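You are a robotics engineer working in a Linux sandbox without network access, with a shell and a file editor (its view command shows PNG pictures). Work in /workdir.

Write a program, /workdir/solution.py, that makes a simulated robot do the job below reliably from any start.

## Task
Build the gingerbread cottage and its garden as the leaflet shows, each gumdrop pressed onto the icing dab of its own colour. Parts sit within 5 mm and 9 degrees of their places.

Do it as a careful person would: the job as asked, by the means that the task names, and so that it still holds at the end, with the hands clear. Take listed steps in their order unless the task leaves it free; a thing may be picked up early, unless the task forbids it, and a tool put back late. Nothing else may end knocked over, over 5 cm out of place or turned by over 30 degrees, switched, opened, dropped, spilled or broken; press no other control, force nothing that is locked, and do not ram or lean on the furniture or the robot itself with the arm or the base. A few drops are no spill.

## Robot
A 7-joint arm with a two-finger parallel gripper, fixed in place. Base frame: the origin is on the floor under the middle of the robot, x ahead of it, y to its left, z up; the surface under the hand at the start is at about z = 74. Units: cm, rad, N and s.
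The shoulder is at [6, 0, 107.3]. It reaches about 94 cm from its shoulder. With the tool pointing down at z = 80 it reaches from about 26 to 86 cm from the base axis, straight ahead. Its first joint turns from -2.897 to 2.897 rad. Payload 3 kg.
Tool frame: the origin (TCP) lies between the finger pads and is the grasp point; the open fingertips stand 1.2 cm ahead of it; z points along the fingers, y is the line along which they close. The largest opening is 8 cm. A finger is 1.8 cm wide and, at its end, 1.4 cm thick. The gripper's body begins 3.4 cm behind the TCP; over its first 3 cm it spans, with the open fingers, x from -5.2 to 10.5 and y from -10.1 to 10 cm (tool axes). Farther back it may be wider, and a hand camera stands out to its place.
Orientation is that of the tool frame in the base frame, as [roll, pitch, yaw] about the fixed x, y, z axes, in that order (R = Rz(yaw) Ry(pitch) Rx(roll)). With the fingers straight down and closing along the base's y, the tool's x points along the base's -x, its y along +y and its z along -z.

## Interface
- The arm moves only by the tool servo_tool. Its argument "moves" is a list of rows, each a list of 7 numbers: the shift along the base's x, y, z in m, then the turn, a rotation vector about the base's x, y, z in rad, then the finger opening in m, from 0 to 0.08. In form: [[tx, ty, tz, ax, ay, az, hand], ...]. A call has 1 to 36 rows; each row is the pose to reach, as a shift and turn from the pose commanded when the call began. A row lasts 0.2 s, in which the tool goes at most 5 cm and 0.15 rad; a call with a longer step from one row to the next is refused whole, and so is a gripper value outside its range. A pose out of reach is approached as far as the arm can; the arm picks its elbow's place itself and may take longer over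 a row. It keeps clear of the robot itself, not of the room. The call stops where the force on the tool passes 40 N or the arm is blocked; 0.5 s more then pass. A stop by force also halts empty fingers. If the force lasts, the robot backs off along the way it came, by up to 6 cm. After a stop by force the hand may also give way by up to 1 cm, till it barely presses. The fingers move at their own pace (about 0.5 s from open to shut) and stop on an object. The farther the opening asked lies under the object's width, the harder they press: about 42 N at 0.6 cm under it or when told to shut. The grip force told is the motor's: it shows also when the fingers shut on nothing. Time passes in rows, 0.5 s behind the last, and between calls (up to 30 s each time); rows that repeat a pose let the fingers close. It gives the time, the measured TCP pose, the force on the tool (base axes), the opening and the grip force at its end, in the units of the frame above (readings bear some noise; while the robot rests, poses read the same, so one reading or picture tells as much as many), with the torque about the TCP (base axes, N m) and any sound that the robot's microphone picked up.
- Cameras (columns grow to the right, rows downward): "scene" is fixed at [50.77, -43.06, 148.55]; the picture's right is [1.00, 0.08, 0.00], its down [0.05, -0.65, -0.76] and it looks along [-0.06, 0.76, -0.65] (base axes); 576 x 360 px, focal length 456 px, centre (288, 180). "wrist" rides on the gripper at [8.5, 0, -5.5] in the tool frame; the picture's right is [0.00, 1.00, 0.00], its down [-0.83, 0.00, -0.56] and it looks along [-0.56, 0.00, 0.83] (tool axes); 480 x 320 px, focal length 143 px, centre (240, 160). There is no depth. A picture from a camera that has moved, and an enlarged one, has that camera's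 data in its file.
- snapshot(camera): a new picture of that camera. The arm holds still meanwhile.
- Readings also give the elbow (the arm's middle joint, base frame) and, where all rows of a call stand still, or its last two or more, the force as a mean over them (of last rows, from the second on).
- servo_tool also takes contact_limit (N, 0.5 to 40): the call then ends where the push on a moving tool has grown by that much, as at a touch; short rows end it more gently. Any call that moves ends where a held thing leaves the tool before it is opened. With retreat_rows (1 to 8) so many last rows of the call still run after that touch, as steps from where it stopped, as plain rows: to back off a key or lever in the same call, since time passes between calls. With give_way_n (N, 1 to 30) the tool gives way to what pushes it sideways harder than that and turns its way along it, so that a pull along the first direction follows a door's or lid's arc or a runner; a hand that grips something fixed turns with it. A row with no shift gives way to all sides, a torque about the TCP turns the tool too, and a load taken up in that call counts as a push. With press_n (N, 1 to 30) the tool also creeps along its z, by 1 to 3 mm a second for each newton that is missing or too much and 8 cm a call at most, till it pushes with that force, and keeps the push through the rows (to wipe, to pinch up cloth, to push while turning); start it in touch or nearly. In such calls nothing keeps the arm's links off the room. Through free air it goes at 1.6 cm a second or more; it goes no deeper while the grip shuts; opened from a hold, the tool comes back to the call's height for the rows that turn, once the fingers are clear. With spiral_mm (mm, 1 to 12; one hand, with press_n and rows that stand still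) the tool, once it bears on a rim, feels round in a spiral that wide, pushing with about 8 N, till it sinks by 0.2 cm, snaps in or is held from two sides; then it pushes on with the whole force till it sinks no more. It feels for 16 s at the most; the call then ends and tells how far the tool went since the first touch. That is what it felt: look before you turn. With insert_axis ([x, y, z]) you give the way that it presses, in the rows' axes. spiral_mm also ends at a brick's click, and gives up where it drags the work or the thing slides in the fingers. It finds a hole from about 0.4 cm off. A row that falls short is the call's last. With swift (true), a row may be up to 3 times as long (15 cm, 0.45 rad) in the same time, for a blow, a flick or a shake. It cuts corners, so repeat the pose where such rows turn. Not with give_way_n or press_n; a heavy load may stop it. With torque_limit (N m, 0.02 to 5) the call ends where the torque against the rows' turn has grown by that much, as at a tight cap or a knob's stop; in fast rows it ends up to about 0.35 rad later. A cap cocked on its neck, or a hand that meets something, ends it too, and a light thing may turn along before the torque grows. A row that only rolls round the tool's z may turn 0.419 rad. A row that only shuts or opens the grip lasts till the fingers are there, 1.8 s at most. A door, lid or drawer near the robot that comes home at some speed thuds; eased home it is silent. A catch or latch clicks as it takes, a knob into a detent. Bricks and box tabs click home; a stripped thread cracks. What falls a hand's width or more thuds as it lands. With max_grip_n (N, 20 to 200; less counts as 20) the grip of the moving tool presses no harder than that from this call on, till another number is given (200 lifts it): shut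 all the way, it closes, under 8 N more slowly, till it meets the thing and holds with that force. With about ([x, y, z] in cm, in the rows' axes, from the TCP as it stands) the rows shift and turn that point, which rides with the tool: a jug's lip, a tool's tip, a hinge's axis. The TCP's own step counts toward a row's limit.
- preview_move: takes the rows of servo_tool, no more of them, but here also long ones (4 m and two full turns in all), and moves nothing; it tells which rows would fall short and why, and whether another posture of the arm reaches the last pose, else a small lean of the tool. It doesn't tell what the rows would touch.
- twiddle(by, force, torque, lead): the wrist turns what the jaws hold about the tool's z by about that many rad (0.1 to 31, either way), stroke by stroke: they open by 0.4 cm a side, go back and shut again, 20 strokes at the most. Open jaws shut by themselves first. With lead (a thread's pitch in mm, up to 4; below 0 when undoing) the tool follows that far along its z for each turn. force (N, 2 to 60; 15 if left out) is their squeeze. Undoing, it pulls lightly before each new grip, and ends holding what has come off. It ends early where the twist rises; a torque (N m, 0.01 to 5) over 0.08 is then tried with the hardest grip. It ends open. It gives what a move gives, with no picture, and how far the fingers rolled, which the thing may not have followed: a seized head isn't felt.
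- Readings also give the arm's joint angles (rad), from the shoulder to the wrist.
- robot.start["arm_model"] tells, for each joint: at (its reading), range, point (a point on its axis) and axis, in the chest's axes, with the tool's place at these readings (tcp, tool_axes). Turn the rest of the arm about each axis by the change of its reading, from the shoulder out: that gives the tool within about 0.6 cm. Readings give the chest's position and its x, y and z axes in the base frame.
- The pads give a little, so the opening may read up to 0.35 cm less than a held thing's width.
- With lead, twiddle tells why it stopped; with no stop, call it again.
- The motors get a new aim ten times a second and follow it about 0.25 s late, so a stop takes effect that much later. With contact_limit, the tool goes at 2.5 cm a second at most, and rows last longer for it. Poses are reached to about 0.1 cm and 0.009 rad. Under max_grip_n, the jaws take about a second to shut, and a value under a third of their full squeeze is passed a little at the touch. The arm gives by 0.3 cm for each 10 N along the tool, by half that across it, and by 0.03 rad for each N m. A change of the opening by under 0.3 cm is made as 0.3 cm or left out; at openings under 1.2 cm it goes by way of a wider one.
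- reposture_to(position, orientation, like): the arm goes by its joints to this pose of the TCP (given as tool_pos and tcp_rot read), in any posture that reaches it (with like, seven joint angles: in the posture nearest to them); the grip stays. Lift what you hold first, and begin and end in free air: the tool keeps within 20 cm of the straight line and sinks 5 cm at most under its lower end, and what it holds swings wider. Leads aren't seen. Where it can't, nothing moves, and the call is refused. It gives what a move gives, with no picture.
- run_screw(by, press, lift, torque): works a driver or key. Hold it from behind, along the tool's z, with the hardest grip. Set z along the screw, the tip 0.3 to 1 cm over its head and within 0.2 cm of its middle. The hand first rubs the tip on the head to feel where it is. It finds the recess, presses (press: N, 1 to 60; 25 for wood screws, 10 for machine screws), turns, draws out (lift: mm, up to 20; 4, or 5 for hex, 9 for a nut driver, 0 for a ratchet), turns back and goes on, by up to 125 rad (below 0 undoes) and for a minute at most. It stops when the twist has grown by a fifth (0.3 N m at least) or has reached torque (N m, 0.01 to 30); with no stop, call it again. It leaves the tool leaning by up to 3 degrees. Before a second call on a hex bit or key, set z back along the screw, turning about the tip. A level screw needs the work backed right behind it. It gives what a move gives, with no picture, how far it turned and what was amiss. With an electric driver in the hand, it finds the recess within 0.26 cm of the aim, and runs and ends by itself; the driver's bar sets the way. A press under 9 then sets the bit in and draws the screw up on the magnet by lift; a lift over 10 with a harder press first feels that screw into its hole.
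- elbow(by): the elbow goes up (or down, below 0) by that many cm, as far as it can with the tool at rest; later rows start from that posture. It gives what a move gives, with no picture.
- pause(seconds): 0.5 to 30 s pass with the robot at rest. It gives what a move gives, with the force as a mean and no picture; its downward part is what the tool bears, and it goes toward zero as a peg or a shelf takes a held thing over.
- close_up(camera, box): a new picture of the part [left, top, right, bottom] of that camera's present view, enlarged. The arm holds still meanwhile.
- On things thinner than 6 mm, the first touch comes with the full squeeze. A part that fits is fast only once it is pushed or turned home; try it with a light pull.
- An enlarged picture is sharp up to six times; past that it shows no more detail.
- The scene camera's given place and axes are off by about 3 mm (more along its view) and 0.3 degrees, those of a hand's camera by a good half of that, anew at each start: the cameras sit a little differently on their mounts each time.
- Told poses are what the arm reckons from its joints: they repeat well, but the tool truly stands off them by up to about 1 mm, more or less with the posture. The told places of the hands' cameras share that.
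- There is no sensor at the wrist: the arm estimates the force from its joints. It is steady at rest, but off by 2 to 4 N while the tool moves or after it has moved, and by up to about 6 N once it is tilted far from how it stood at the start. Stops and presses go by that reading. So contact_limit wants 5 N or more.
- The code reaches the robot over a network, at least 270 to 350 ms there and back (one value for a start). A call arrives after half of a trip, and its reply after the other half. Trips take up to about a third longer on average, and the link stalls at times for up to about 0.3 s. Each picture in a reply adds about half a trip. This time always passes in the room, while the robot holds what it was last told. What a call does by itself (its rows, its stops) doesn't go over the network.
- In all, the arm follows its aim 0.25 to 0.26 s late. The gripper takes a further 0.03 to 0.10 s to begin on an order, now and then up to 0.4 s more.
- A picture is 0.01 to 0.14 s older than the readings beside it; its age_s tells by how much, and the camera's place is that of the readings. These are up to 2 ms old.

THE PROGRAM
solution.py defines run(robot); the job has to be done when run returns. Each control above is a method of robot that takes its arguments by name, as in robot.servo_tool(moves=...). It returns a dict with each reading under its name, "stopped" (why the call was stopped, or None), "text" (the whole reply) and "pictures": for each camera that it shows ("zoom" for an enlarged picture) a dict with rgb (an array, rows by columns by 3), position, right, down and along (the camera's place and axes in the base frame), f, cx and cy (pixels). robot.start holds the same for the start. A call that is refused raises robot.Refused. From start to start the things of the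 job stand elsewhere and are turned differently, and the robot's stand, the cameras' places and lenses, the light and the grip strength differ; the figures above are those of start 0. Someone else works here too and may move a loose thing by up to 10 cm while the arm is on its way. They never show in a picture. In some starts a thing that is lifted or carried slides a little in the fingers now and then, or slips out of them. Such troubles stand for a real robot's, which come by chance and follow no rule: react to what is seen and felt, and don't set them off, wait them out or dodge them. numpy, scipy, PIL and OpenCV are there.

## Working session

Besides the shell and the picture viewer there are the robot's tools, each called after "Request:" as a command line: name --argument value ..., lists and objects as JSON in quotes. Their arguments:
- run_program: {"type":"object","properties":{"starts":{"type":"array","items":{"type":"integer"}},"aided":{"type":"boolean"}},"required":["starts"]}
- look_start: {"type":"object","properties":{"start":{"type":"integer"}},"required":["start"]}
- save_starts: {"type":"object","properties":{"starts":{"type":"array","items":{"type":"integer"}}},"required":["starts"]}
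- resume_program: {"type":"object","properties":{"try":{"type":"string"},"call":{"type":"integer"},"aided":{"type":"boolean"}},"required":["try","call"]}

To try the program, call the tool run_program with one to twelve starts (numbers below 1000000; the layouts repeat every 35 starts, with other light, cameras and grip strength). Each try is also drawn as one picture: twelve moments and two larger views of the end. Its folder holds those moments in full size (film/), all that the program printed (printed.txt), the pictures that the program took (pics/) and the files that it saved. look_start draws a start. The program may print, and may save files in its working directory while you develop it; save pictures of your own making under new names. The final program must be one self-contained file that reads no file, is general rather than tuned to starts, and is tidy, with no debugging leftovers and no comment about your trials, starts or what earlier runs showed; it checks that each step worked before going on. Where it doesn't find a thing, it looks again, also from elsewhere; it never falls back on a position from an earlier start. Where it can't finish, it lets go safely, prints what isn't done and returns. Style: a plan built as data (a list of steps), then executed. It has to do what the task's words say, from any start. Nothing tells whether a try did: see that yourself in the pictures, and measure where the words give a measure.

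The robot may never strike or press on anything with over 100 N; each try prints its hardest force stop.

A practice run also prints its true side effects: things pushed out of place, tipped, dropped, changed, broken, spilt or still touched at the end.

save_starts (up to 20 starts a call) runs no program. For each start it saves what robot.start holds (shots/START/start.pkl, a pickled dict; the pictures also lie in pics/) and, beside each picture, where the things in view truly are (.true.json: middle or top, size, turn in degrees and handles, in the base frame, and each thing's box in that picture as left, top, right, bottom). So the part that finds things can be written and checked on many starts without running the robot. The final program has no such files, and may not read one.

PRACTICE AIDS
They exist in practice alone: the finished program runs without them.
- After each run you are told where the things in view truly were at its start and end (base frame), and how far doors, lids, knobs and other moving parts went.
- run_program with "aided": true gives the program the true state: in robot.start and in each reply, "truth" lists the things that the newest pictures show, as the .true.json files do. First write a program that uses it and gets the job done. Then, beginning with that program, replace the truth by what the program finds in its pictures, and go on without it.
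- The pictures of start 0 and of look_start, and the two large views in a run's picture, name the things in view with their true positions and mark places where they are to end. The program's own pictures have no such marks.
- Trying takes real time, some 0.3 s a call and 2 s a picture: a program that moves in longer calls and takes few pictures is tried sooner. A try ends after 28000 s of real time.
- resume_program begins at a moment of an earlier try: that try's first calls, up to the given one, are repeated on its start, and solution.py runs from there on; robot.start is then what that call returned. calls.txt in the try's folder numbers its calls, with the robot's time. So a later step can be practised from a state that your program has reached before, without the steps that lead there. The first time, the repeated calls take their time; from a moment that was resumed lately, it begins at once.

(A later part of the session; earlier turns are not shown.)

```bash
cd /workdir; cat src/e_plan.py; cat src/f_build.py
```

```text
# ------------------------------------------------------------------ the plan

Grip = namedtuple("Grip", "holds opening strokes width turns")
# depth: how far the part sinks in; play: how far the hand may end short; corner: the one that enters a slot first
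Way = namedtuple("Way", "entry descent depth play corner press", defaults=(0.0, 0.7, None, False))
# onto: the biscuits that the part locks into, if they are still free to lean
Step = namedtuple("Step", "part goal way onto", defaults=(None,))

LEANS = np.arange(-5, 6) * 0.15


def holds(xs, zs, headings=(np.pi,), tilts=LEANS, rolls=(0,), cost=0.0, off_centre=0.015, shallow=0.3):
    """Poses of the tool in a part's axes, with the pads' middle at x, z; the first of each is the best liked."""
    return [(cost + off_centre * x ** 2 + shallow * (z - zs[0]) + 2 * abs(roll),
             shift(x, 0, z) @ hand_down(heading, tilt) @ rot(x=roll) @ shift(z=-0.3))
            for x, z, heading, tilt, roll in itertools.product(xs, zs, headings, tilts, rolls)]


def by_faces(xs, zs, opening=1.5, ends=()):
    options = [hold for places, tilts in ((xs, LEANS), (ends, LEANS / 4))
               for hold in holds(places, zs, (np.pi, 0), tilts, off_centre=0.25, shallow=1.3)]
    return Grip(options, opening, [(1.0,), (0.42, 0.49)], 0.6, 2)


def by_sweet():
    """Holds on a roof panel's middle sweet, as deep as they can be with the fingertips 2 mm off the panel."""
    return [hold for heading, tilts, cost in ((np.pi, np.r_[LEANS - 0.05, LEANS + 0.05], 0.0), (np.pi / 2, LEANS, 0.3))
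            for tilt in tilts for hold in holds([0], [0.8 + 0.9 * (np.cos(tilt) + abs(np.sin(tilt)))], [heading], [tilt], cost=cost)]


# strokes: what the jaws are asked for in turn, from the opening on (a short last stroke, eased at once, spares a biscuit);
# width: of the part between them; turns: the ways round in which it is the same
GRIPS = {
    "wall": by_faces([0], [6.35]),
    "window gable": by_faces([0], [8.7, 9.2]),
    "doorway gable": by_faces([0], [8.7, 9.2]),
    "door": by_faces([0, 0.6, -0.6], [4.7, 5.0, 5.25], 1.3),
    "forked tree": by_faces([0], [7.2, 7.6]),
    "pointed tree": by_faces([0], [8.2]),
    "fence": by_faces([0, 0.75, -0.75, 1.5, -1.5, 2.2, -2.2], [3.0, 3.3, 3.6, 3.9], ends=[2.8, -2.8]),
    "roof": Grip(by_sweet(), 2.5, [(1.44,)], 1.66, 2),
    "wafer": Grip(holds([0, 2.5, -2.5, 4.5, -4.5], [1.12, 1.35], rolls=(0, 0.13, -0.13, 0.24, -0.24)), 2.4, [(1.2,)], 1.4, 2),
    **{colour + " gumdrop": Grip(holds([0], [1.42, 1.65]), 3.2, [(1.75,)], 2.0, 24) for colour in DABS},
}


def into_slot(shape, goal):
    """One corner of the foot enters first and is pushed against the slot's end, which guides the other corner in.

    The part drops the last bit, as bending snaps it.
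    """
    reach = np.abs(shape.cloud[shape.cloud[:, 2] < 0.1, 0]).max()
    slant = np.clip(0.3 / reach, 0.08, 0.22)

    def corner(inward, height, tilt):
        return goal @ shift(reach - inward, 0, height) @ rot(y=tilt) @ shift(-reach)

    descent = [corner(0.3, 0.6, slant), corner(-0.2, 0.6, slant), corner(-0.25, 0.55, 0.65 * slant),
               corner(-0.3, 0.45, 0.3 * slant), goal @ shift(0.3, 0, 0.33) @ rot(y=-0.12 / shape.high[2])]
    return Way(corner(0.3, 1.35, slant), descent, 1.0, 0.125, np.array([reach, 0, 0]))


def over_notches(top, depth):
    """Down from above the other biscuits' top; at depth the notches begin to close round the biscuits."""
    def way(_, goal):
        return Way(shift(z=top + 0.8) @ goal, [shift(z=depth + 0.3) @ goal, shift(z=0.2) @ goal], depth, 1.0)

    return way


def onto_rests(_, goal):
    return Way(shift(z=1.7) @ goal, [shift(z=0.22) @ goal])


def onto_icing(_, goal):
    return Way(shift(z=1.2) @ goal, [shift(z=0.05) @ goal], press=True)


def slot(index):
    x, y, half_x, half_y = SLOTS[index]
    return shift(x, y, -1.0) @ rot(z=np.pi / 2 * (half_y > half_x))


def roof(side):
    """A panel on the gables' slopes, against the stops at the eaves."""
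    return HOUSE @ rot(z=side) @ shift(6.56, 0, 4.48) @ rot(y=np.radians(40)) @ shift(-4.15)


HOUSE = shift(-4.5, 3.5)
PLAN = [
    Step("wall", slot(0), into_slot),
    Step("wall", slot(1), into_slot),
    Step("window gable", HOUSE @ shift(y=4.8), over_notches(5.9, 2.9), "wall"),
    Step("doorway gable", HOUSE @ shift(y=-4.8), over_notches(5.9, 2.9)),
    Step("door", slot(2), into_slot),
    Step("roof", roof(0), onto_rests),
    Step("roof", roof(np.pi), onto_rests),
    Step("wafer", HOUSE @ shift(z=9.9) @ rot(z=np.pi / 2), onto_rests),
    Step("forked tree", slot(3), into_slot),
    Step("pointed tree", slot(3) @ shift(z=1.0) @ rot(z=np.pi / 2), over_notches(7.0, 3.4), "forked tree"),
    Step("fence", slot(4), into_slot),
    Step("fence", slot(5), into_slot),
    *(Step(colour + " gumdrop", shift(*DABS[colour], 0.3), onto_icing) for colour in ("red", "yellow", "green", "purple")),
]


# ------------------------------------------------------------------ building

NUDGES = (0, 0, 0.05, -0.05, 0.1, -0.1)
GIVE = 0.03  # cm for each N on the tool


def distance(shape, A, B):
    """How far the shape's farthest-moved point lies apart between two poses."""
    return np.linalg.norm(apply(A, shape.cloud) - apply(B, shape.cloud), axis=1).max()


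def stance(thing):
    """The thing's pose once the fingers have closed on it, which stands a leaning biscuit up."""
    T = thing.T
    return T @ rot(x=-np.arctan2(T[2, 1], T[2, 2])) if thing.on_edge else T


def ways_round(thing):
    turns = GRIPS[thing.name].turns
    return [rot(z=2 * np.pi * k / turns) for k in range(turns)]


def awkwardness(tools, boxes, cloud):
    """What speaks against coming down to these poses of the hand: its lean and all that is near it."""
    tools = [shift(z=7) @ tools[0], shift(z=3) @ tools[0], *tools]
    room = np.min([clearance(T, boxes, cloud) for T in tools], 0)
    fingers, body = room[:8].min(), room[8:].min()
    return lean(tools[-1]) ** 2 + 3 * max(0, 0.5 - fingers) ** 2 + 2 * max(0, 1 - body) ** 2 + 3 * (body < 0.22) + 20 * (body < 0.1)


class Builder(Scene):
    """Carries out the steps of the plan."""

    def __init__(self, robot):
        super().__init__(robot)
        self.dragged = np.eye(4)
        self.gripped = None
        self.misses = 0

    def note(self, *a):
        pass

    def around(self, thing, T):
        """The points of all other things near the pose T."""
        cloud = self.obstacles(thing)
        return cloud[np.linalg.norm((cloud - T[:3, 3])[:, :2], axis=1) < 24]

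    def strain(self, *tools):
        """Nothing if the arm reaches these poses, and some way above them, with ease; infinite if it doesn't at all."""
        for cost, margin, rise in ((0, 0.12, 9), (2, 0.04, 3)):
            if all(self.arm.solve(T, margin) is not None for tool in tools for T in (tool, shift(z=rise) @ tool)):
                return cost
        return np.inf

    def choose(self, thing, step, failed):
        """The hold, and the ways round of the part and of its place, that suit both taking and placing it best, if any do."""
        grip = GRIPS[thing.name]
        boxes, body = hand_boxes(grip.opening), np.c_[thing.shape.low, thing.shape.high].reshape(1, 6)
        starts = [stance(thing) @ turn for turn in ways_round(thing)]
        goals = [self.board.T @ step.goal @ turn for turn in ways_round(thing)]
        ways = [step.way(thing.shape, goal) for goal in goals]
        at_start, at_goal = self.around(thing, starts[0]), self.around(thing, goals[0])
        built = [other for other in self.others(thing) if other.carrier is self.board]
        crowding = [20 * max(0, 0.4 - min([clearance(way.entry, body, other.cloud)[0] for other in built], default=1))
                    for way in ways]
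        prisms = [prism for other in built for prism in other.shape.placed(other.T)]

        def taking(k, G):
            tool = starts[k] @ G
            return awkwardness([tool], boxes, at_start) + sum(abs(tool[:3, 1] @ T[:3, 1]) > 0.9 for T in failed), [tool]

        def placing(k, G):
            entry, corner = ways[k].entry, ways[k].corner
            tools = [T @ G for T in (entry, *ways[k].descent[:2], ways[k].descent[-1])]
            cost = awkwardness(tools, boxes, at_goal) + crowding[k]
            if corner is not None:
                eye, corner = (entry @ G @ MOUNT)[:3, 3], apply(entry, [corner * 1.05])
                cost += 0.6 * any(prism.hides(eye, corner)[0] for prism in prisms + thing.shape.placed(entry))
                cost += 0.3 * (1 - unit(eye - corner[0])[2])
            return cost, tools

        def cheapest(rate, G, limit):
            found = (np.inf, 0)
            for (cost, tools), k in sorted(((rate(k, G), k) for k in range(grip.turns)), key=lambda option: option[0][0]):
                if cost < min(limit, found[0]):
                    found = min(found, (cost + self.strain(*tools), k))
            return found

        best = (12.0, None, 0, 0)
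        for cost, G in sorted(grip.holds, key=lambda hold: hold[0] + lean(hold[1]) ** 2):
            if cost + lean(G) ** 2 < best[0]:
                take, start = cheapest(taking, G, best[0] - cost)
                place, goal = cheapest(placing, G, best[0] - cost - take) if take < np.inf else (np.inf, 0)
                if cost + take + place < best[0]:
                    best = (cost + take + place, G, start, goal)
        cost, G, start, goal = best
        if G is None:
            return None
        self.note("choose", thing.name, cost, G[:3, 3], G[2, 0], G[0, 0])
        return G, ways_round(thing)[start], step.goal @ ways_round(thing)[goal]

    def better_places(self, rack):
        """Free places close to the rack's own, those first where its biscuits are easiest to get at."""
        arm, parts = self.arm, [thing for thing in self.others() if thing.carrier is rack]
        view, rest = self.camera.shoot(box_round(rack.T[:3, 3], 17)), self.obstacles(rack, *parts)
        tall, low = cKDTree(rest[rest[:, 2] > TABLE + 6, :2]), cKDTree(rest[rest[:, 2] < TABLE + 3, :2])
        ground = rack.T[:3, 3] + np.mgrid[-19:19:0.5, -19:19:0.5, 0:1].reshape(3, -1).T
        ground = ground[view.shows(ground, self.blockers(rack) + rack.shape.placed(rack.T))]
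        ground = ground[likeness(view.sample(view.project(ground)[None])[0], "table") < 0.1]

        def covered(T):
            return (np.abs(apply(inv(T), ground)[:, :2]) < rack.shape.high[:2] + 0.5).all(1)

        def free(T):
            return (covered(T) & ~covered(rack.T)).sum() < 6 and low.query(apply(T, rack.shape.cloud)[:, :2])[0].min() > 0.9

        def bother(T):
            places = apply(T, [part.local[:3, 3] for part in parts])
            return sum(max(0, arm.radius(place) - 76) ** 2 + max(0, 13 - tall.query(place[:2])[0]) ** 2 for place in places)

        places = [shift(far * np.cos(way), far * np.sin(way)) @ rack.T @ inv(self.dragged) @ rot(z=turn)
                  for far in (2.5, 4.2) for way in np.arange(16) * np.pi / 8 for turn in (0, 0.2, -0.2, 0.4, -0.4)]
        return sorted((T for T in places if all(map(free, arm.line(rack.T, T, 2.0, 0.3)))), key=bother)

    def within_reach(self, thing, step, T):
        """Whether the part could be taken and placed if its rack stood at T."""
        rack, now = thing.carrier, thing.carrier.T
        rack.T = T
        choice = self.choose(thing, step, [])
        rack.T = now
        return choice is not None

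    def make_room(self, thing, step):
        """Drags the part's rack by one of its ends, never far from where it first stood, till the hand gets at the part."""
        arm, rack = self.arm, thing.carrier
        boxes, cloud = hand_boxes(8.0), self.obstacles(rack)
        rest = self.obstacles(rack, *(other for other in self.things if other.carrier is rack))
        grips = [shift(0, y, 2.2) @ hand_down(heading, tilt)
                 for y in (7.2, 4.5, -4.5, -7.2) for heading in (np.pi / 2, -np.pi / 2) for tilt in LEANS]
        grips = sorted(((awkwardness([rack.T @ G], boxes, cloud), G) for G in grips), key=lambda grip: grip[0])
        for T in self.better_places(rack)[:30]:
            G = next((G for cost, G in grips
                      if cost + awkwardness([T @ G], boxes, rest) < 3 and not self.strain(rack.T @ G, T @ G)), None)
            if G is not None and self.within_reach(thing, step, T):
                arm.jaws(8.0)
                self.travel(shift(z=4) @ rack.T @ G)
                self.refit(rack, [self.camera.shoot(rack.cloud)], 0.5)
                self.note("drag", (inv(rack.T) @ T)[:3, 3], rotvec(inv(rack.T) @ T), G[:3, 3], lean(G))
                if not arm.move(shift(z=2) @ rack.T @ G, rack.T @ G, step=0.6, contact_limit=8):
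                    arm.jaws(7.2)
                    arm.move(T @ G, step=0.4, contact_limit=12)
                    self.dragged = self.dragged @ inv(rack.T) @ arm.aim @ inv(G)
                    rack.T = arm.aim @ inv(G)
                    arm.jaws(8.0)
                arm.move(shift(z=4) @ arm.aim, step=1.2)
                return

    def size_up(self, thing, G, overview=None):
        """Brings the open fingers above the part and measures it from there."""
        if thing.on_edge:
            self.arm.jaws(0.0)
        self.arm.jaws(GRIPS[thing.name].opening)
        self.travel(shift(z=3.5) @ stance(thing) @ G)
        view = self.camera.shoot(thing.cloud)
        if not (self.refit(thing, [view], 0.7, IN_RACK, 0.6) if thing.on_edge
                else self.refit(thing, [view], 0.6) and self.refit(thing, [overview, view], 0.4)):
            raise Trouble(f"the {thing.name} has been moved")

    def close_on(self, thing, G):
        """Lowers the fingers round the part and grips it."""
        arm, grip, tool = self.arm, GRIPS[thing.name], stance(thing) @ G
        mouth = shift(*(thing.T @ G - tool)[:3, 3]) @ tool
        arm.move(shift(z=3) @ mouth, shift(z=2) @ mouth, step=1.5)
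        if arm.move(mouth, tool, step=0.6, contact_limit=8):
            raise Trouble(f"the fingers met something beside the {thing.name}")
        self.held, self.hold, self.gripped = thing, inv(G), inv(G)
        for stroke in grip.strokes:
            arm.jaws(*stroke)
        self.note("gripped", arm.gap, arm.reply["finger_force"])
        if "crash" in arm.heard or not self.has_hold() or abs(arm.gap - grip.width) > 0.05 + 0.05 * grip.width:
            self.let_go()
            raise Trouble(f"the fingers missed the {thing.name}")
        if thing.on_edge:
            off = inv(stance(thing)) @ self.camera.shoot(thing.cloud).tool @ inv(G)
            self.note("off", off[:3, 3], rotvec(off))
            self.hold = self.gripped = inv(pose(off[:3, 3] * [1, 0, 1], rotvec(off) * [0, 1, 0]) @ G)

    def take(self, thing, step, failed):
        """Finds the part, grips and lifts it. Returns its place on the board, the way round that suits the grip."""
        overview = self.locate(thing.carrier or thing)
        if thing.carrier and failed:
            overview = self.examine(thing)
        choice = self.choose(thing, step, failed)
        if choice is None:
            if thing.carrier and thing.carrier.name == "small rack":
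                self.make_room(thing, step)
            raise Trouble(f"the {thing.name} can't be reached")
        G, turn, goal = choice
        thing.T = thing.T @ turn
        self.size_up(thing, G, overview)
        failed.append(stance(thing) @ G)
        self.close_on(thing, G)
        self.arm.move(shift(z=0.5) @ self.arm.aim, shift(z=3.5) @ self.arm.aim, step=1.0)
        self.check_grip()
        return goal

    def straighten(self, thing):
        """Grips and frees a biscuit on the board if a miss has left it leaning."""
        place, choice = thing.local, self.choose(thing, thing.step, [])
        if choice is not None:
            G, turn, _ = choice
            thing.local = place @ turn
            try:
                self.size_up(thing, G)
                self.note("straighten", thing.T[2, 1])
                if abs(thing.T[2, 1]) > 0.025:
                    thing.local = place @ turn @ rot(x=thing.T[2, 1])
                    self.close_on(thing, G)
                    self.let_go()
            finally:
                thing.local = place

    def has_hold(self):
        return self.arm.grip_force > 0.6

    def check_grip(self):
        if not self.has_hold():
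            raise Trouble(f"the {self.held.name} has slipped out of the fingers")

    def let_go(self):
        self.arm.jaws(GRIPS[self.held.name].opening)
        self.held = None
        self.arm.move(shift(z=0.6) @ self.arm.aim, shift(z=4) @ self.arm.aim, step=1.2)

    def sites(self, goal, way):
        """The edges that the held biscuit has to meet: those of its slot, or of each biscuit that it locks into."""
        place, built = cKDTree(apply(goal, self.held.shape.cloud)), [other for other in self.others() if other.carrier is self.board]
        for thing in built if way.corner is None else [self.board]:
            T, colours = inv(self.board.T) @ thing.T, thing.shape.colours
            rows = thing.shape.marks @ T[:3, :3].T
            rows[:, 0] += T[:3, 3]
            near = (place.query(rows[:, 0])[0] < 1.9) & (colours != "foil")
            if near.any():
                yield Shape(self.board.shape.prisms[:1], [(colour, rows[near & (colours == colour)]) for colour in set(colours[near])])

    def sight(self, goal, way, afresh=False):
        """Measures the board and the part in the fingers together. Returns whether the board is where it was thought to be.

        A biscuit has to meet narrow openings, so for it the edges round those have the last word.
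        """
        self.check_grip()
        thing, board, seen = self.held, self.board, True
        cloud, centre = apply(self.arm.aim @ self.hold, thing.shape.cloud), (board.T @ goal)[:3, 3]
        views = [self.camera.shoot(np.r_[cloud, box_round(centre, 9 if afresh or not thing.on_edge else 3)])]
        if way.corner is not None and not afresh:
            views.append(self.camera.shoot(box_round(apply(board.T @ goal, way.corner + UP), 2)))
        if afresh or not thing.on_edge:
            seen = self.refit(board, views, 0.7 if afresh else 0.25, [0.3, 0.3, 0.03, 0.001, 0.001, 0.008])
        if seen and thing.on_edge:
            at = shift(*goal[:3, 3])
            fits = [adjust(views, site, lambda x, _: board.T @ at @ pose(x[:3], x[3] * UP) @ inv(at),
                           [0.1, 0.1, 0.02, 0.002], 0.35, self.blockers(board), blur=0.1) for site in self.sites(goal, way)]
            self.note("site", *(value for pair in fits for value in pair))
            numbers = np.mean([numbers for numbers, share in fits if share > 0.5] or np.zeros((1, 4)), 0)
            board.T = board.T @ at @ pose(numbers[:3], numbers[3] * UP) @ inv(at)
        blockers, slid = self.blockers(thing), 0.0
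        if way.corner is None:
            slid = slide(views[0], thing.shape, self.gripped, blockers)
            slack = [0.08, 0.02, 0.08, 0.004, 0.006 if thing.on_edge else 0.03, 0.004, 0.01]
        else:
            slack = [0.02, 0.02, 0.02, 0.004, 0.006, 0.004, 0.05 + 0.3 * np.sin(lean(self.arm.aim))]

        def hold(x):
            return pose(x[:3], x[3:6]) @ shift(z=slid) @ self.gripped @ shift(x[6])

        numbers, share = adjust(views, thing.shape, lambda x, view: view.tool @ hold(x), slack, 0.35, blockers)
        self.hold = hold(numbers)
        self.note("slid" if slid else "sight", seen, slid, share, numbers[:3], numbers[3:])
        return seen

    def reach_for(self, T):
        """The tool's pose that brings the held part to the pose T on the board."""
        return self.board.T @ T @ inv(self.hold)

    def hover(self, goal, way):
        """Carries the part to above its place, higher than all that is built, and makes sure of the board."""
        tallest = max(other.cloud[:, 2].max() for other in self.others() if self.board in (other, other.carrier))
        rise = max(3, tallest + 1.5 - apply(self.board.T @ way.entry, self.held.shape.cloud)[:, 2].min())
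        for _ in range(2):
            self.travel(self.reach_for(shift(z=rise) @ way.entry))
            if self.sight(goal, way, afresh=True):
                return
            self.locate(self.board)

    def peek(self, goal, way):
        """If the cottage hides the slot from the camera, draws the hand back for a look at it."""
        middle, entry = apply(self.board.T @ goal, [1.1 * UP]), self.reach_for(shift(z=way.depth + 0.5) @ goal)
        away = unit((entry - entry @ MOUNT)[:3, 3] * (1 - UP))
        prisms = [prism for other in self.others() if other.carrier is self.board for prism in other.shape.placed(other.T)]
        for back in (0, 7, 9):
            tool = shift(*back * away + 1.5 * UP) @ entry
            if not any(prism.hides((tool @ MOUNT)[:3, 3], middle)[0] for prism in prisms):
                if back and not self.strain(tool):
                    self.travel(tool)
                    self.sight(goal, way)
                return

    def line_up(self, goal, way):
        """Brings the held part to the start of its way in."""
        for _ in range(3):
            tool = self.reach_for(way.entry)
            self.arm.move(shift(z=0.6) @ tool, step=1.5)
            self.arm.move(tool, step=0.3)
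            self.sight(goal, way)
            T = inv(self.board.T) @ self.arm.aim @ self.hold
            self.note("entry", (inv(way.entry) @ T)[:3, 3], distance(self.held.shape, T, way.entry))
            if distance(self.held.shape, T, way.entry) < 0.2:
                return

    def sink(self, depth):
        """Takes note that the part hangs lower in the fingers by depth."""
        tool = self.arm.aim
        self.hold = self.gripped = inv(tool) @ shift(z=-depth) @ tool @ self.gripped

    def gauge(self, goal, way):
        """Stands the held biscuit on the icing beside its slot, which either shows or undoes a slide in the fingers."""
        arm, cloud = self.arm, self.around(self.held, self.board.T @ goal)
        self.hold = self.gripped
        tool = max((self.reach_for(goal @ shift(0, side, way.depth)) for side in (1.1, -1.1)),
                   key=lambda T: clearance(T, hand_boxes(arm.gap), cloud).min())
        arm.move(shift(z=2.2) @ tool, step=1.5)
        arm.move(shift(z=1.1) @ tool, step=0.4)
        stop = arm.move(tool, tool, step=0.2, contact_limit=8)
        self.note("gauge", stop and "STOP", arm.tool[2, 3] - tool[2, 3], arm.force)
        self.sink(max(0, arm.tool[2, 3] - tool[2, 3] - 0.04))
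        arm.move(shift(z=0.5) @ arm.aim, step=0.25)
        self.sight(goal, way)

    def seat(self, goal, way):
        """Lowers the held part into its place; a hand that ends too high has met something on the way."""
        arm = self.arm
        free, start, tools = arm.force[2], arm.aim, [self.reach_for(T) for T in (way.entry, *way.descent) for _ in range(2)]
        pace = dict(step=0.4) if way.corner is None else dict(step=0.14, swing=0.02)
        for poses in (tools, tools[-2:]):
            stop = arm.move(*poses, contact_limit=9, **pace)
            self.check_grip()
            short = arm.tool[2, 3] - tools[-1][2, 3] + GIVE * max(0, arm.force[2] - free)
            self.note("stage", stop and "STOP", short, arm.force[2] - free, (inv(tools[-1]) @ arm.tool)[:3, 3])
            if not (stop and way.play < short < 0.35):
                break
        if short > way.play:
            self.misses += 1
            self.sink(min(0, arm.tool[2, 3] - self.reach_for(shift(z=way.depth) @ goal)[2, 3]))
            arm.move(shift(z=max(0, start[2, 3] - arm.aim[2, 3])) @ arm.aim, step=0.6)
            raise Trouble(f"the {self.held.name} doesn't go into its place")

    def inspect(self, thing, goal):
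        """Makes sure that the part that has been let go sits in its place."""
        thing.carrier, thing.local = self.board, goal
        self.examine(thing)
        error = inv(goal) @ thing.local
        off, turned = np.linalg.norm(apply(error, thing.shape.middle) - thing.shape.middle), np.linalg.norm(rotvec(error))
        self.note("inspect", off, turned)
        if off > 0.38 or turned > 0.12:
            raise Trouble(f"the {thing.name} doesn't sit in its place")

    def press(self, thing):
        """Pushes on the gumdrop's top with the shut fingers, a little harder each time, until it snaps fast."""
        arm, top = self.arm, shift(*apply(thing.T, thing.shape.high[2] * UP))
        boxes, cloud, heading = hand_boxes(0.0), self.around(thing, top), arm.stance(arm.aim)[2]
        options = [(0.02 * abs(turn), top @ hand_down(heading + turn, tilt) @ shift(-0.58 * np.sign(tilt), 0, -1.2))
                   for turn in np.arange(-12, 12) * np.pi / 12 for tilt in LEANS]
        options.sort(key=lambda option: option[0] + awkwardness([shift(z=-0.2) @ option[1]], boxes, cloud))
        tool = next((T for _, T in options if not self.strain(T)), None)
        if tool is None:
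            raise Trouble(f"the {thing.name} can't be reached")
        arm.jaws(0.0)
        self.travel(shift(z=1.5) @ tool)
        arm.move(shift(z=0.3) @ tool, step=0.6)
        for depth in np.arange(0.3, 2.0, 0.15):
            stop = arm.move(shift(z=-depth) @ tool, shift(z=-depth) @ tool, step=0.15)
            self.note("press", lean(tool), depth, arm.force, arm.tool[2, 3] - tool[2, 3])
            if stop or "snap" in arm.heard or arm.force[2] > 28 or arm.tool[2, 3] < tool[2, 3] - 0.7:
                break
        arm.move(shift(z=0.5) @ tool, shift(z=4) @ tool, step=1.2)
        if "snap" not in arm.heard:
            raise Trouble(f"the {thing.name} doesn't snap on")

    def put_back(self):
        """Brings the held part down to where it came from; its rack may have been moved meanwhile."""
        arm, thing = self.arm, self.held
        if thing.carrier:
            self.locate(thing.carrier)
        self.travel(shift(z=3) @ stance(thing) @ inv(self.hold))
        view = self.camera.shoot(thing.carrier.cloud if thing.carrier else thing.cloud)
        if thing.carrier:
            self.refit(thing.carrier, [view], 0.4, [0.1, 0.1, 0.02, 0.001, 0.001, 0.003])
        tool = stance(thing) @ inv(self.hold)
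        arm.move(shift(z=1.6) @ tool, step=0.5)
        arm.move(shift(z=0.15) @ tool, step=0.3, contact_limit=8)

    def recover(self):
        """Frees the hand after trouble."""
        arm, thing = self.arm, self.held
        arm.move(shift(z=2) @ arm.aim, step=1.0)
        if thing and self.has_hold():
            self.put_back()
        if thing:
            if not thing.carrier:
                thing.T = shift(*(arm.aim[:3, 3] - thing.T[:3, 3])[:2]) @ thing.T
            self.let_go()

    def withdraw(self):
        """Lifts the hand well clear of everything."""
        arm = self.arm
        try:
            if self.held:
                self.recover()
            self.travel(shift(*arm.polar(arm.azimuth(arm.aim[:3, 3]), 50, TABLE + 34)) @ hand_down(arm.stance(arm.aim)[2]))
        except (Trouble, arm.robot.Refused) as trouble:
            print(f"The hand couldn't withdraw: {trouble}.")

    def do(self, step):
        """Carries out one step, starting it afresh after trouble."""
        thing = next(thing for thing in self.things if thing.name == step.part and thing.step is None)
        failed, self.misses, self.arm.heard = [], 0, ""
        for attempts_left in range(5, -1, -1):
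            try:
                for other in self.things:
                    if self.misses and other.name == step.onto:
                        self.straighten(other)
                goal = self.take(thing, step, failed)
                way = step.way(thing.shape, goal @ shift(y=NUDGES[self.misses]))
                self.hover(goal, way)
                if way.corner is not None:
                    self.peek(goal, way)
                    self.gauge(goal, way)
                self.line_up(goal, way)
                self.seat(goal, way)
                self.let_go()
                self.inspect(thing, goal)
                if way.press and "snap" not in self.arm.heard:
                    self.press(thing)
                if "crash" in self.arm.heard:
                    raise Trouble("something broke")
                thing.step, thing.local = step, goal
                return
            except Trouble as trouble:
                self.note("trouble", trouble)
                self.recover()
                if "crash" in self.arm.heard:
                    raise Trouble("something broke") from trouble
                if not attempts_left:
                    raise


def run(robot):
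    builder, to_do = Builder(robot), list(PLAN)
    try:
        builder.survey()
        while to_do:
            builder.do(to_do[0])
            to_do.pop(0)
    except (Trouble, robot.Refused) as trouble:
        print(f"Stopped because {trouble}. Not done: {', '.join(step.part for step in to_do)}.")
    builder.withdraw()
```

```bash
cd /workdir; cat src/b_shapes.py; cat src/d_scene.py
```

```text
# ------------------------------------------------------------------ shapes

class Prism:
    """An outline in the x-y plane of `frame`, drawn out along its z from low to high."""

    def __init__(self, colour, outline, low, high, frame=np.eye(4)):
        outline = np.array(outline, float)
        ahead = np.roll(outline, -1, 0)
        if (outline[:, 0] * ahead[:, 1] - outline[:, 1] * ahead[:, 0]).sum() < 0:
            outline = outline[::-1]
        self.colour, self.outline, self.low, self.high, self.frame = colour, outline, low, high, frame
        self.sides = np.roll(outline, -1, 0) - outline
        self.rings = apply(frame, [[[x, y, z] for x, y in outline] for z in (low, high)])

    def placed(self, T):
        return Prism(self.colour, self.outline, self.low, self.high, T @ self.frame)

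    def edges(self, pitch):
        """Points along the edges, each with the edge's direction and its two faces' normals."""
        normals = unit(np.c_[self.sides[:, 1], -self.sides[:, 0], np.zeros(len(self.sides))]) @ self.frame[:3, :3].T
        axis, rows = self.frame[:3, 2], []
        for k, normal in enumerate(normals):
            (a, b), (c, d) = self.rings[:, k], self.rings[:, (k + 1) % len(normals)]
            for start, end, other in ((a, c, -axis), (b, d, axis), (a, b, normals[k - 1])):
                length = np.linalg.norm(end - start)
                if length > 0.22:
                    count = max(1, round(length / pitch))
                    for share in (np.arange(count) + 1) / (count + 1):
                        rows.append([start + share * (end - start), (end - start) / length, normal, other])
        return np.reshape(rows, (-1, 4, 3))

    def cloud(self, pitch=0.7):
        """Points over both ends and the edges, for clearances."""
        low, high = self.outline.min(0), self.outline.max(0)
        grid = np.mgrid[low[0] + 0.2:high[0]:1.5 * pitch, low[1] + 0.2:high[1]:1.5 * pitch].reshape(2, -1).T
        grid = grid[self.contains(grid)]
        ends = [apply(self.frame, np.c_[grid, np.full(len(grid), z)]) for z in (self.low, self.high)]
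        return np.concatenate([*self.rings, self.edges(pitch)[:, 0], *ends])

    def crossings(self, a, b):
        way, to = (b - a)[:, None], self.outline[None] - a[:, None]
        det = way[..., 0] * self.sides[:, 1] - way[..., 1] * self.sides[:, 0] + 1e-12
        t = (to[..., 0] * self.sides[:, 1] - to[..., 1] * self.sides[:, 0]) / det
        s = (to[..., 0] * way[..., 1] - to[..., 1] * way[..., 0]) / det
        return ((t >= 0) & (t < 1) & (s >= 0) & (s < 1)).sum(1)

    def contains(self, points):
        return self.crossings(points, points + [313.7, 171.3]) % 2 == 1

    def hides(self, eye, points):
        """Which of the points can't be seen from eye because of this prism."""
        back = inv(self.frame)
        eye, way = apply(back, eye), apply(back, points) - apply(back, eye)
        ends = (np.array([[self.low], [self.high]]) - eye[2]) / (way[:, 2] + 1e-12)
        near, far = np.maximum(ends.min(0), 0), np.minimum(ends.max(0), 1)
        a, b = (eye[:2] + way[:, :2] * np.clip(t, 0, 1)[:, None] for t in (near, far))
        return (near < far) & ((self.crossings(a, b) > 0) | self.contains(a))


class Shape:
    """Prisms, the first one lowest, and marks: points on edges that show in a picture."""

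    def __init__(self, prisms, marks=None, pitch=0.3):
        self.prisms = prisms
        marks = marks or [(prism.colour, prism.edges(pitch)) for prism in prisms]
        self.marks = np.concatenate([rows for _, rows in marks])
        self.colours = np.concatenate([[colour] * len(rows) for colour, rows in marks])
        self.cloud = np.concatenate([prism.cloud() for prism in prisms])
        self.low, self.high = self.cloud.min(0), self.cloud.max(0)
        self.middle = (self.low + self.high) / 2

    def placed(self, T):
        return [prism.placed(T) for prism in self.prisms]


def rectangle(x0, x1, y0, y1):
    return [(x0, y0), (x1, y0), (x1, y1), (x0, y1)]


def block(colour, x0, x1, y0, y1, z0, z1):
    return Prism(colour, rectangle(x0, x1, y0, y1), z0, z1)


def circle(radius, x=0.0, y=0.0, count=16):
    angles = np.arange(count) * 2 * np.pi / count
    return np.c_[x + radius * np.cos(angles), y + radius * np.sin(angles)]


def plate(colour, half):
    """An upright biscuit, given by the right half of its outline, with its foot's middle at the origin."""
    outline = half + [(-x, z) for x, z in half[::-1] if x]
    return Shape([Prism(colour, outline, -0.3, 0.3, rot(x=np.pi / 2))], pitch=0.2)


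def notch(x, mouth, floor):
    lip = mouth + np.sign(floor - mouth) * 0.28
    return [(x - 0.53, mouth), (x - 0.34, lip), (x - 0.34, floor), (x + 0.34, floor), (x + 0.34, lip), (x + 0.53, mouth)]


def gumdrop(colour):
    """A stack of discs; its marks lie on the smooth skin, with normals a little to either side."""
    profile = np.array([(1.02, 0), (1.01, 0.4), (1.0, 0.8), (0.98, 1.25), (0.88, 1.54), (0.7, 1.78), (0.37, 1.92), (0, 1.95)])
    discs = [Prism(colour, circle(r1), z0, z1) for (_, z0), (r1, z1) in zip(profile[:-2], profile[1:])]
    rows = []
    for k, (radius, z) in enumerate(profile[:-1]):
        below = np.array([0, -1.0]) if k == 0 else unit((profile[k] - profile[k - 1])[::-1] * [1, -1])
        above = unit((profile[k + 1] - profile[k])[::-1] * [1, -1])
        for angle in np.arange(32) * np.pi / 16:
            turn, side = rot(z=angle)[:3, :3], np.pi / 32
            rows.append(np.array([[radius, 0, z], [0, 1, 0], [below[0], 0, below[1]], [above[0], 0, above[1]]]) @ turn.T)
            middle, along = (profile[k] + profile[k + 1]) / 2, unit(profile[k + 1] - profile[k])
            rows.append(np.array([[middle[0], 0, middle[1]], [along[0], 0, along[1]],
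                                  [above[0], -side, above[1]], [above[0], side, above[1]]]) @ turn.T)
    return Shape(discs, [(colour, np.array(rows))])


def rim(prism, pitch, side):
    """Marks round the prism's top that count as an outline from anywhere above; side is -1 round a hole."""
    rows = prism.edges(pitch)
    rows = rows[rows[:, 3, 2] > 0.5]
    rows[:, 2] = 0.01 * side * rows[:, 2] - UP
    return rows


def board():
    """The cake board, with the middle of its iced top at the origin."""
    slots = [block("dark", x - a, x + a, y - b, y + b, -0.01, 0) for x, y, a, b in SLOTS]
    dabs = [Prism(colour, circle(1.21, x, y, 24), 0, 0.2) for colour, (x, y) in DABS.items()]
    marks = [("white", rim(slot, 0.3, -1)) for slot in slots] + [(dab.colour, dab.edges(0.4)) for dab in dabs]
    marks.append(("foil", rim(block("foil", -14.48, 14.48, -11.98, 11.98, -1.21, -1.2), 1.2, 1)))
    return Shape([block("white", -14, 14, -11.5, 11.5, -2, -0.01)] + slots + dabs, marks)


SLOTS = [(-8.7, 3.5, 0.33, 6.46), (-0.3, 3.5, 0.33, 6.46), (-6.1, -3.4, 0.33, 1.26),
         (9.0, 5.5, 1.46, 0.33), (-10.0, -9.5, 3.06, 0.33), (1.2, -9.5, 3.06, 0.33)]
DABS = {"red": (2.5, -5.2), "yellow": (7.0, -3.0), "green": (7.5, -8.0), "purple": (11.6, -5.2)}
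GABLE = notch(4.2, 0, 3.1) + [(5.8, 0), (5.8, 2.8), (6.67, 3.35), (7.78, 4.62), (7.22, 5.1), (6.56, 4.48), (0.2, 9.8)]
BOUGHS = [(1.4, 1.2), (3.2, 1.2), (1.8, 3.4), (2.6, 3.4), (1.35, 5.4), (1.9, 5.4)]
SHAPES = {
    "board": board(),
    "wall": plate("biscuit", [(6.4, 0), (6.4, 6.9)] + notch(4.8, 6.9, 3.9)[::-1]),
    "window gable": plate("biscuit", GABLE),
    "doorway gable": plate("biscuit", [(0, 4.3), (0.92, 3.92), (1.3, 3.0), (1.3, 0)] + GABLE),
    "door": plate("red", [(1.2, 0), (1.2, 3.9), (1.11, 4.36), (0.85, 4.75), (0.46, 5.01), (0, 5.1)]),
    "forked tree": plate("fir", [(1.4, 0)] + [(x, z + 1) for x, z in BOUGHS] + [(0.95, 8)] + notch(0, 8, 4.4)[:2:-1]),
    "pointed tree": plate("fir", notch(0, 0, 3.6)[3:] + [(1.4, 0)] + BOUGHS + [(0, 8.6)]),
    "fence": plate("biscuit", [(3, 0), (3, 3.4), (2.25, 4.2), (1.5, 3.4), (0.75, 4.2), (0, 3.4)]),
    "roof": Shape([block("biscuit", -4.15, 4.15, -6.4, 6.4, 0, 0.6)]
                  + [block("pink", -0.83, 0.83, y - 0.83, y + 0.83, 0.6, 2.0) for y in (-4, 0, 4)]),
    "wafer": Shape([Prism("wafer", circle(0.7), -6, 6, shift(z=0.7) @ rot(y=np.pi / 2))]),
    "big rack": Shape([block("dark", -6.45, 6.45, -8.0, 8.0, 0, 2.0)]),
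    "small rack": Shape([block("dark", -3.7, 3.7, -8.9, 8.9, 0, 2.0)]),
    "leaflet": Shape([Prism("paper", rectangle(-21, 21, 0, 29.7), -0.3, 0, rot(x=1.09))], pitch=1.0),
    **{colour + " gumdrop": gumdrop(colour) for colour in DABS},
}
RACKS = {
    "big rack": [("wall", -5.7), ("wall", -1.9), ("window gable", 1.9), ("doorway gable", 5.7)],
    "small rack": [("forked tree", -7.2), ("pointed tree", -3.6), ("door", 0), ("fence", 3.6), ("fence", 7.2)],
}


def hand_boxes(gap):
    """The hand as boxes (x0, x1, y0, y1, z0, z1) in the tool's frame: fingers first."""
    finger = [(0.9, 0, 1.4, -0.7, 1.2), (1.0, 0.7, 1.8, -1.3, -0.7), (1.0, 1.0, 2.2, -1.9, -1.3), (1.1, 1.1, 2.6, -3.4, -1.9)]
    boxes = [(-x, x, *sorted((side * (gap / 2 + a), side * (gap / 2 + b))), z0, z1)
             for x, a, b, z0, z1 in finger for side in (-1, 1)]
    return np.array(boxes + [(-2.0, 2.0, -10.1, 10.1, -6.0, -3.4), (-3.0, 3.0, -10.3, 10.3, -11, -6.0),
                             (-5.3, -2.0, -2.5, 2.5, -7.0, -3.4), (6.8, 10.7, -1.6, 1.6, -9.5, -4.6),
                             (2.0, 7.0, -1.0, 1.0, -9.5, -6.5), (-6.0, 6.0, -6.0, 6.0, -28, -10.5)])


def pads(gap):
    """The two dark finger pads in the tool's frame."""
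    outline = [(-0.9, -0.6), (0.9, -0.6), (0.9, 0.88), (0.58, 1.2), (-0.58, 1.2), (-0.9, 0.88)]
    return Shape([Prism("dark", outline, low, low + 0.95, rot(x=np.pi / 2)) for low in (gap / 2, -gap / 2 - 0.95)], pitch=0.15)


# ------------------------------------------------------------------ what is where

FULL_TURN = np.arange(45) * 2 * np.pi / 45
# how a thing is searched for: its yaws, pixels per cm, and the slack of its fit (shifts and turns, in its own axes)
SEARCH = {
    "board": (FULL_TURN, 1.6, [0.5, 0.5, 0.02, 0.001, 0.001, 0.04]),
    "rack": (FULL_TURN, 2.0, [0.5, 0.5, 0.02, 0.001, 0.001, 0.04]),
    "roof": (FULL_TURN[:23], 3.0, [0.5, 0.5, 0.2, 0.02, 0.02, 0.05]),
    "wafer": (FULL_TURN[:23], 3.5, [0.5, 0.5, 0.3, 0.001, 0.03, 0.05]),
    "gumdrop": ([0.0], 5.0, [0.5, 0.5, 0.3, 0.001, 0.001, 0.001]),
}
LEVELS = {"board": TABLE + 2, "rack": TABLE}
IN_RACK = [0.4, 0.2, 0.03, 0.03, 0.004, 0.02]


class Thing:
    """A thing with its pose, which rides with its carrier: the rack that it stands in, or the board."""

    def __init__(self, name, carrier=None, local=None):
        self.name, self.kind, self.shape = name, name.split()[-1], SHAPES[name]
        self.carrier, self.local = carrier, local
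        self.on_edge = any(name == part for content in RACKS.values() for part, _ in content)
        self.step = None  # the one that has placed it

    @property
    def T(self):
        if self.carrier is None:
            return self.local
        return None if self.carrier.T is None else self.carrier.T @ self.local

    @T.setter
    def T(self, T):
        self.local = T if self.carrier is None else inv(self.carrier.T) @ T

    @property
    def cloud(self):
        return apply(self.T, self.shape.cloud)


def box_round(point, half, height=0.0):
    return point + np.array(list(itertools.product((-half, half), (-half, half), (-height, height))))


def clearance(tool, boxes, cloud):
    """How far each of the boxes, given in the tool's frame, is from the cloud and the table."""
    local = apply(inv(tool), cloud)
    local = local[((local > boxes[:, 0::2].min(0) - 3) & (local < boxes[:, 1::2].max(0) + 3)).all(1), None]
    beyond = np.maximum(boxes[:, 0::2] - local, local - boxes[:, 1::2])
    distance = np.linalg.norm(np.maximum(beyond, 0), axis=2) + np.minimum(beyond.max(2), 0)
    lowest = np.minimum(boxes[:, 0::2] * tool[2, :3], boxes[:, 1::2] * tool[2, :3]).sum(1) + tool[2, 3]
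    return np.minimum(distance.min(0, initial=3.0), lowest - TABLE)


class Scene:
    """Knows the things on the table, finds them and moves the hand about between them."""

    def __init__(self, robot):
        self.arm = Arm(robot)
        self.camera = Camera(self.arm)
        self.board, self.leaflet = Thing("board"), Thing("leaflet")
        self.things = [self.board, self.leaflet]
        for name, content in RACKS.items():
            rack = Thing(name)
            self.things += [rack] + [Thing(part, rack, shift(0, y, 0.8)) for part, y in content]
        self.things += [Thing(name) for name in ("roof", "roof", "wafer", *(colour + " gumdrop" for colour in DABS))]
        self.held, self.hold = None, np.eye(4)

    def others(self, *without):
        return [thing for thing in self.things if thing.T is not None and thing is not self.held and thing not in without]

    def obstacles(self, *without):
        return np.concatenate([np.zeros((0, 3))] + [thing.cloud for thing in self.others(*without)])

    def blockers(self, thing):
        """The prisms that may hide a part of the thing from the camera."""
        near = self.arm.aim[:3, 3] if thing is self.held else thing.T[:3, 3]
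        prisms = [prism for other in self.others(thing) if np.linalg.norm((other.T[:3, 3] - near)[:2]) < 28
                  for prism in other.shape.placed(other.T) if prism.high - prism.low > 0.02]
        if self.held not in (None, thing):
            prisms += self.held.shape.placed(self.arm.aim @ self.hold)
        return prisms

    def boxes(self):
        """The hand with what it holds."""
        boxes = hand_boxes(self.arm.gap)
        if self.held:
            cloud = apply(self.hold, self.held.shape.cloud)
            boxes = np.r_[boxes, [np.c_[cloud.min(0), cloud.max(0)].ravel()]]
        return boxes

    def route(self, goal):
        """Poses up, across and down to the goal, high enough to pass over everything and within reach."""
        arm, cloud, boxes, routes = self.arm, self.obstacles(), self.boxes(), []
        joints = arm.solve(goal)
        for rise, inward in itertools.product(np.arange(0, 41, 2), (0, 4, 9)):
            height = min(arm.aim[2, 3], goal[2, 3]) + rise
            start, end = (shift(z=max(0, height - T[2, 3])) @ T for T in (arm.aim, goal))
            way = arm.arc(start, end, joints, inward)
            if rise == 40 or all(clearance(T, boxes, cloud).min() > 2.5 for T in [start, way[-1], *way]):
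                routes.append(arm.line(arm.aim, start, 2.5) + [start] + way + arm.line(end, goal, 2.5))
                if all(arm.solve(T) is not None for T in way[1:-1:2]):
                    return routes[-1]
                if len(routes) == 6:
                    break
        return routes[0]

    def untwist(self):
        """Goes by the joints to a plain posture higher up, if one of the ways there keeps clear of everything."""
        arm, cloud, boxes, options = self.arm, self.obstacles(), self.boxes(), []
        upright = shift(*arm.aim[:3, 3]) @ hand_down(arm.stance(arm.aim)[2])
        for height, T in itertools.product((25, 32, 39), (arm.aim, upright)):
            T = shift(z=max(0, TABLE + height - T[2, 3])) @ T
            joints = arm.solve(T)
            if joints is not None and abs(joints[2]) < 0.4 and abs(joints[4]) < 1.0:
                way = [arm.forward(arm.joints + share * (joints - arm.joints))[0] for share in np.linspace(0, 1, 25)]
                options.append((min(clearance(tool, boxes, cloud).min() for tool in way), T, joints))
        room, T, joints = max(options, key=lambda option: option[0], default=(0, None, None))
        self.note("untwist", room, arm.joints, joints)
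        if room > 1.5:
            with contextlib.suppress(arm.robot.Refused):
                arm.reposture(T, joints)

    def travel(self, goal):
        arm, stop = self.arm, None
        for _ in range(3):
            if stop or (arm.twisted() and not self.held):
                arm.move(shift(z=np.clip(TABLE + 20 - arm.aim[2, 3], 0, 6)) @ arm.aim, step=2.0)
                self.untwist()
            stop = arm.follow(self.route(goal))
            if stop != "fell short":
                break
            self.note("short", arm.joints, (arm.tool - goal)[:3, 3])
        if stop:
            raise Trouble(f"the arm was stopped on its way ({stop})")

    def viewpoints(self, point, height, slant=0.0, facing=None):
        """Poses from which the camera looks at the point, the handiest first, each from another side."""
        arm, cloud, boxes, found = self.arm, self.obstacles(), self.boxes(), []
        headings = arm.azimuth(point) + np.arange(4) * np.pi / 2 if facing is None else facing
        for heading in headings:
            for tilt, more, extra in ((-0.3, 0, 0), (-0.3, 0, 6), (0, 0.3, 0), (0.2, 0.5, 0), (-0.6, -0.3, 0), (0, 0.4, 8)):
                eye = point + (height + extra) * (UP - np.tan(slant + more) * rot(z=heading)[:3, 0])
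                T = shift(*eye) @ hand_down(heading, tilt + 0.7 * slant) @ shift(*-MOUNT[:3, 3])
                q = arm.solve(T)
                if slant + more < 1 and q is not None and q[3] > 1.0 and clearance(T, boxes, cloud).min() > 2.5:
                    found.append((abs(q[6] - arm.joints[6]) + 5 * abs(more) + 0.1 * extra, T))
                    break
        return [T for _, T in sorted(found, key=lambda pair: pair[0])]

    def spot(self, thing, view, near, radius):
        """Searches the picture for the thing, with all that it carries. Returns a score and the pose."""
        yaws, scale, _ = SEARCH[thing.kind]
        prisms = thing.shape.prisms + [prism for other in self.things if other.carrier is thing and other is not self.held
                                       for prism in other.shape.placed(other.local)]
        taken = [(other.T, other.shape.high[:2] + min(thing.shape.high[:2]) / 2) for other in self.others(thing)
                 if other.kind in ("board", "rack") or other.name == thing.name]
        return search(view, prisms, np.r_[near[:2], LEVELS.get(thing.kind, TABLE)], radius, yaws, scale, taken)

    def refit(self, thing, views, reach, slack=None, enough=0.5):
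        """Fits the thing's pose to the pictures. Returns whether it is there."""
        slack = SEARCH[thing.kind][2] if slack is None else slack
        T = shift(*thing.T[:2, 3], LEVELS[thing.kind]) @ rot(z=yaw_of(thing.T)) if thing.kind in LEVELS else thing.T
        T, share = fit(views, thing.shape, T, slack, reach, self.blockers(thing))
        self.note("refit", thing.name, share, (inv(thing.T) @ T)[:3, 3], rotvec(inv(thing.T) @ T))
        if share > enough:
            thing.T = T
        return share > enough

    def turn_right_way(self, rack, view):
        """A rack looks the same either way round, so the outlines of the biscuits in it decide."""
        def agreement(T):
            rack.T = T
            return sum(fit([view], part.shape, part.T, IN_RACK, 0.5, self.blockers(part))[1]
                       for part in self.others() if part.carrier is rack)

        rack.T = max((rack.T, rack.T @ rot(z=np.pi)), key=agreement)

    def sweep(self, azimuth, offsets):
        """Pictures from high up, at these angles round the shoulder."""
        for offset in offsets:
            point = self.arm.polar(azimuth + offset, 60, TABLE)
            self.travel(shift(*point + 42 * UP) @ hand_down(azimuth + offset + np.pi / 2, -0.3) @ shift(*-MOUNT[:3, 3]))
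            yield self.camera.shoot(apply(shift(*point) @ rot(z=azimuth + offset), box_round(0, 1) * [32, 20, 0]))

    def survey(self):
        """Finds the board, where the fixed camera points or else anywhere in reach, and then all the rest."""
        arm, fixed = self.arm, self.arm.robot.start["pictures"]["scene"]
        focus = np.array(fixed["position"]) + np.array(fixed["along"]) * (TABLE - fixed["position"][2]) / fixed["along"][2]
        arm.move(shift(z=max(0, TABLE + 32 - arm.aim[2, 3])) @ arm.aim)
        for view in self.sweep(arm.azimuth(focus), (0, -0.4, 0.4, 0.8, -0.8, -1.2)):
            palest = view.rgb.min(2)
            self.camera.balance(view, view.rgb[palest >= np.percentile(palest, 97)])
            score, T = self.spot(self.board, view, view.eye, 26)
            if score > 0.33:
                self.board.T = T
                if self.refit(self.board, [view], 1.0):
                    break
        else:
            raise Trouble("the cake board isn't in sight")
        icing = apply(self.board.T, np.mgrid[-13:13.1, -10:10.1, 0:1].reshape(3, -1).T)
        self.camera.balance(view, view.sample(view.project(icing)[None])[0])
        calibrated, views = self.camera.calibrate(), []
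        for view in self.sweep(arm.azimuth(self.board.T[:3, 3]), (-0.7, -0.35, 0, 0.35, 0.7)):
            views.append(view)
            calibrated = calibrated or self.camera.calibrate()
        self.find_leaflet()
        for thing in self.things[2:]:
            if thing.carrier is None:
                score, T = max((self.spot(thing, view, view.eye, 32) for view in views), key=lambda pair: pair[0])
                thing.T = T if score > 0.4 else None
                self.note("survey", thing.name, score, T[:3, 3])

    def find_leaflet(self):
        """The leaflet stands behind the board and is only in the way; its foot tells where."""
        arm, middle = self.arm, self.board.T[:3, 3]
        azimuth = arm.azimuth(middle)
        near = arm.polar(azimuth, arm.radius(middle) + 24, TABLE)
        self.travel(shift(*arm.polar(azimuth, arm.radius(middle) - 5, TABLE + 36)) @ hand_down(azimuth, -0.1))
        view = self.camera.shoot(box_round(near, 34))
        foot = Prism("paper", rectangle(-21, 21, 0, 4), -0.3, 0, self.leaflet.shape.prisms[0].frame)
        score, T = search(view, [foot], near, 12, azimuth - np.pi / 2 + np.arange(-5, 6) * 0.14, 1.5)
        self.note("leaflet", score, T[:3, 3], self.camera.white, self.camera.amend[:3, 3])
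        if score > 0.25:
            self.leaflet.T = T
            self.refit(self.leaflet, [view], 2.0, [2, 2, 0.05, 0.003, 0.003, 0.1])

    def locate(self, thing):
        """Finds a thing on the table afresh: where it last was, from two sides, then all over. Returns the picture."""
        for wide in (False, True):
            if wide:
                views = self.sweep(self.arm.azimuth(self.board.T[:3, 3]), (0.9, 0.55, 0.2, -0.15, -0.5, -0.85))
                score, T = max((self.spot(thing, view, view.eye, 34) for view in views), key=lambda pair: pair[0])
                thing.T = T if score > 0.3 else None
            if thing.T is None:
                continue
            near, size = thing.T[:3, 3], max(thing.shape.high[:2])
            for viewpoint in self.viewpoints(near, 22 + size)[:2]:
                self.travel(viewpoint)
                view = self.camera.shoot(box_round(near, 8 + size / 2))
                score, T = self.spot(thing, view, near, 12)
                self.note("spot", thing.name, score, T[:3, 3] - near)
                if score > 0.4:
                    thing.T = T
                    if self.refit(thing, [view], 0.7):
                        if thing.kind == "rack":
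                            self.turn_right_way(thing, view)
                        return view
        raise Trouble(f"the {thing.name} isn't in sight")

    def examine(self, thing):
        """Measures a part that should stand in its rack or on the board, a biscuit by its face. Returns the picture."""
        middle, expected, blockers = apply(thing.T, thing.shape.middle), thing.T, self.blockers(thing)
        marks = apply(expected, thing.shape.marks[:, 0] + 0.1 * unit(thing.shape.marks[:, 2:].sum(1)))

        def hidden(T):
            return np.any([prism.hides((T @ MOUNT)[:3, 3], marks) for prism in blockers], 0).mean().round(1)

        if thing.on_edge:
            viewpoints = self.viewpoints(middle, 19, 0.65, yaw_of(expected) + np.pi / 2 + np.array([0, np.pi, 0.5, np.pi - 0.5]))
            slack, starts = [0.5, 0.1, 0.4, 0.04, 0.08, 0.03], [shift(), shift(z=1), shift(1.3), shift(-1.3)]
            starts += [shift(-2 * tilt, 0, 0.5) @ rot(y=tilt) for tilt in (0.2, -0.2, 0.4, -0.4)]
        else:
            viewpoints = self.viewpoints(middle, 19, 0.65) if thing.kind == "gumdrop" else self.viewpoints(middle, 22)
            slack, starts = [0.6, 0.6, 0.15, 0.03, 0.05, 0.08], [shift(), shift(1.2), shift(-1.2), shift(y=1.2), shift(y=-1.2)]
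        for viewpoint in sorted(viewpoints, key=hidden)[:2]:
            self.travel(viewpoint)
            view = self.camera.shoot(np.r_[thing.cloud, box_round(middle, 5, 3)])
            self.refit(thing.carrier, [view], 0.4, [0.1, 0.1, 0.02, 0.001, 0.001, 0.003])
            blockers, best = self.blockers(thing), (None, 0.6)
            for start in starts:
                best = max(best, fit([view], thing.shape, thing.T @ start, slack, 0.9, blockers), key=lambda pair: pair[1])
                if best[1] > 0.8:
                    break
            if best[0] is not None:
                self.note("examine", best[1], (inv(thing.T) @ best[0])[:3, 3], rotvec(inv(thing.T) @ best[0]))
                thing.T = best[0]
                return view
        raise Trouble(f"the {thing.name} isn't where it should be")
```

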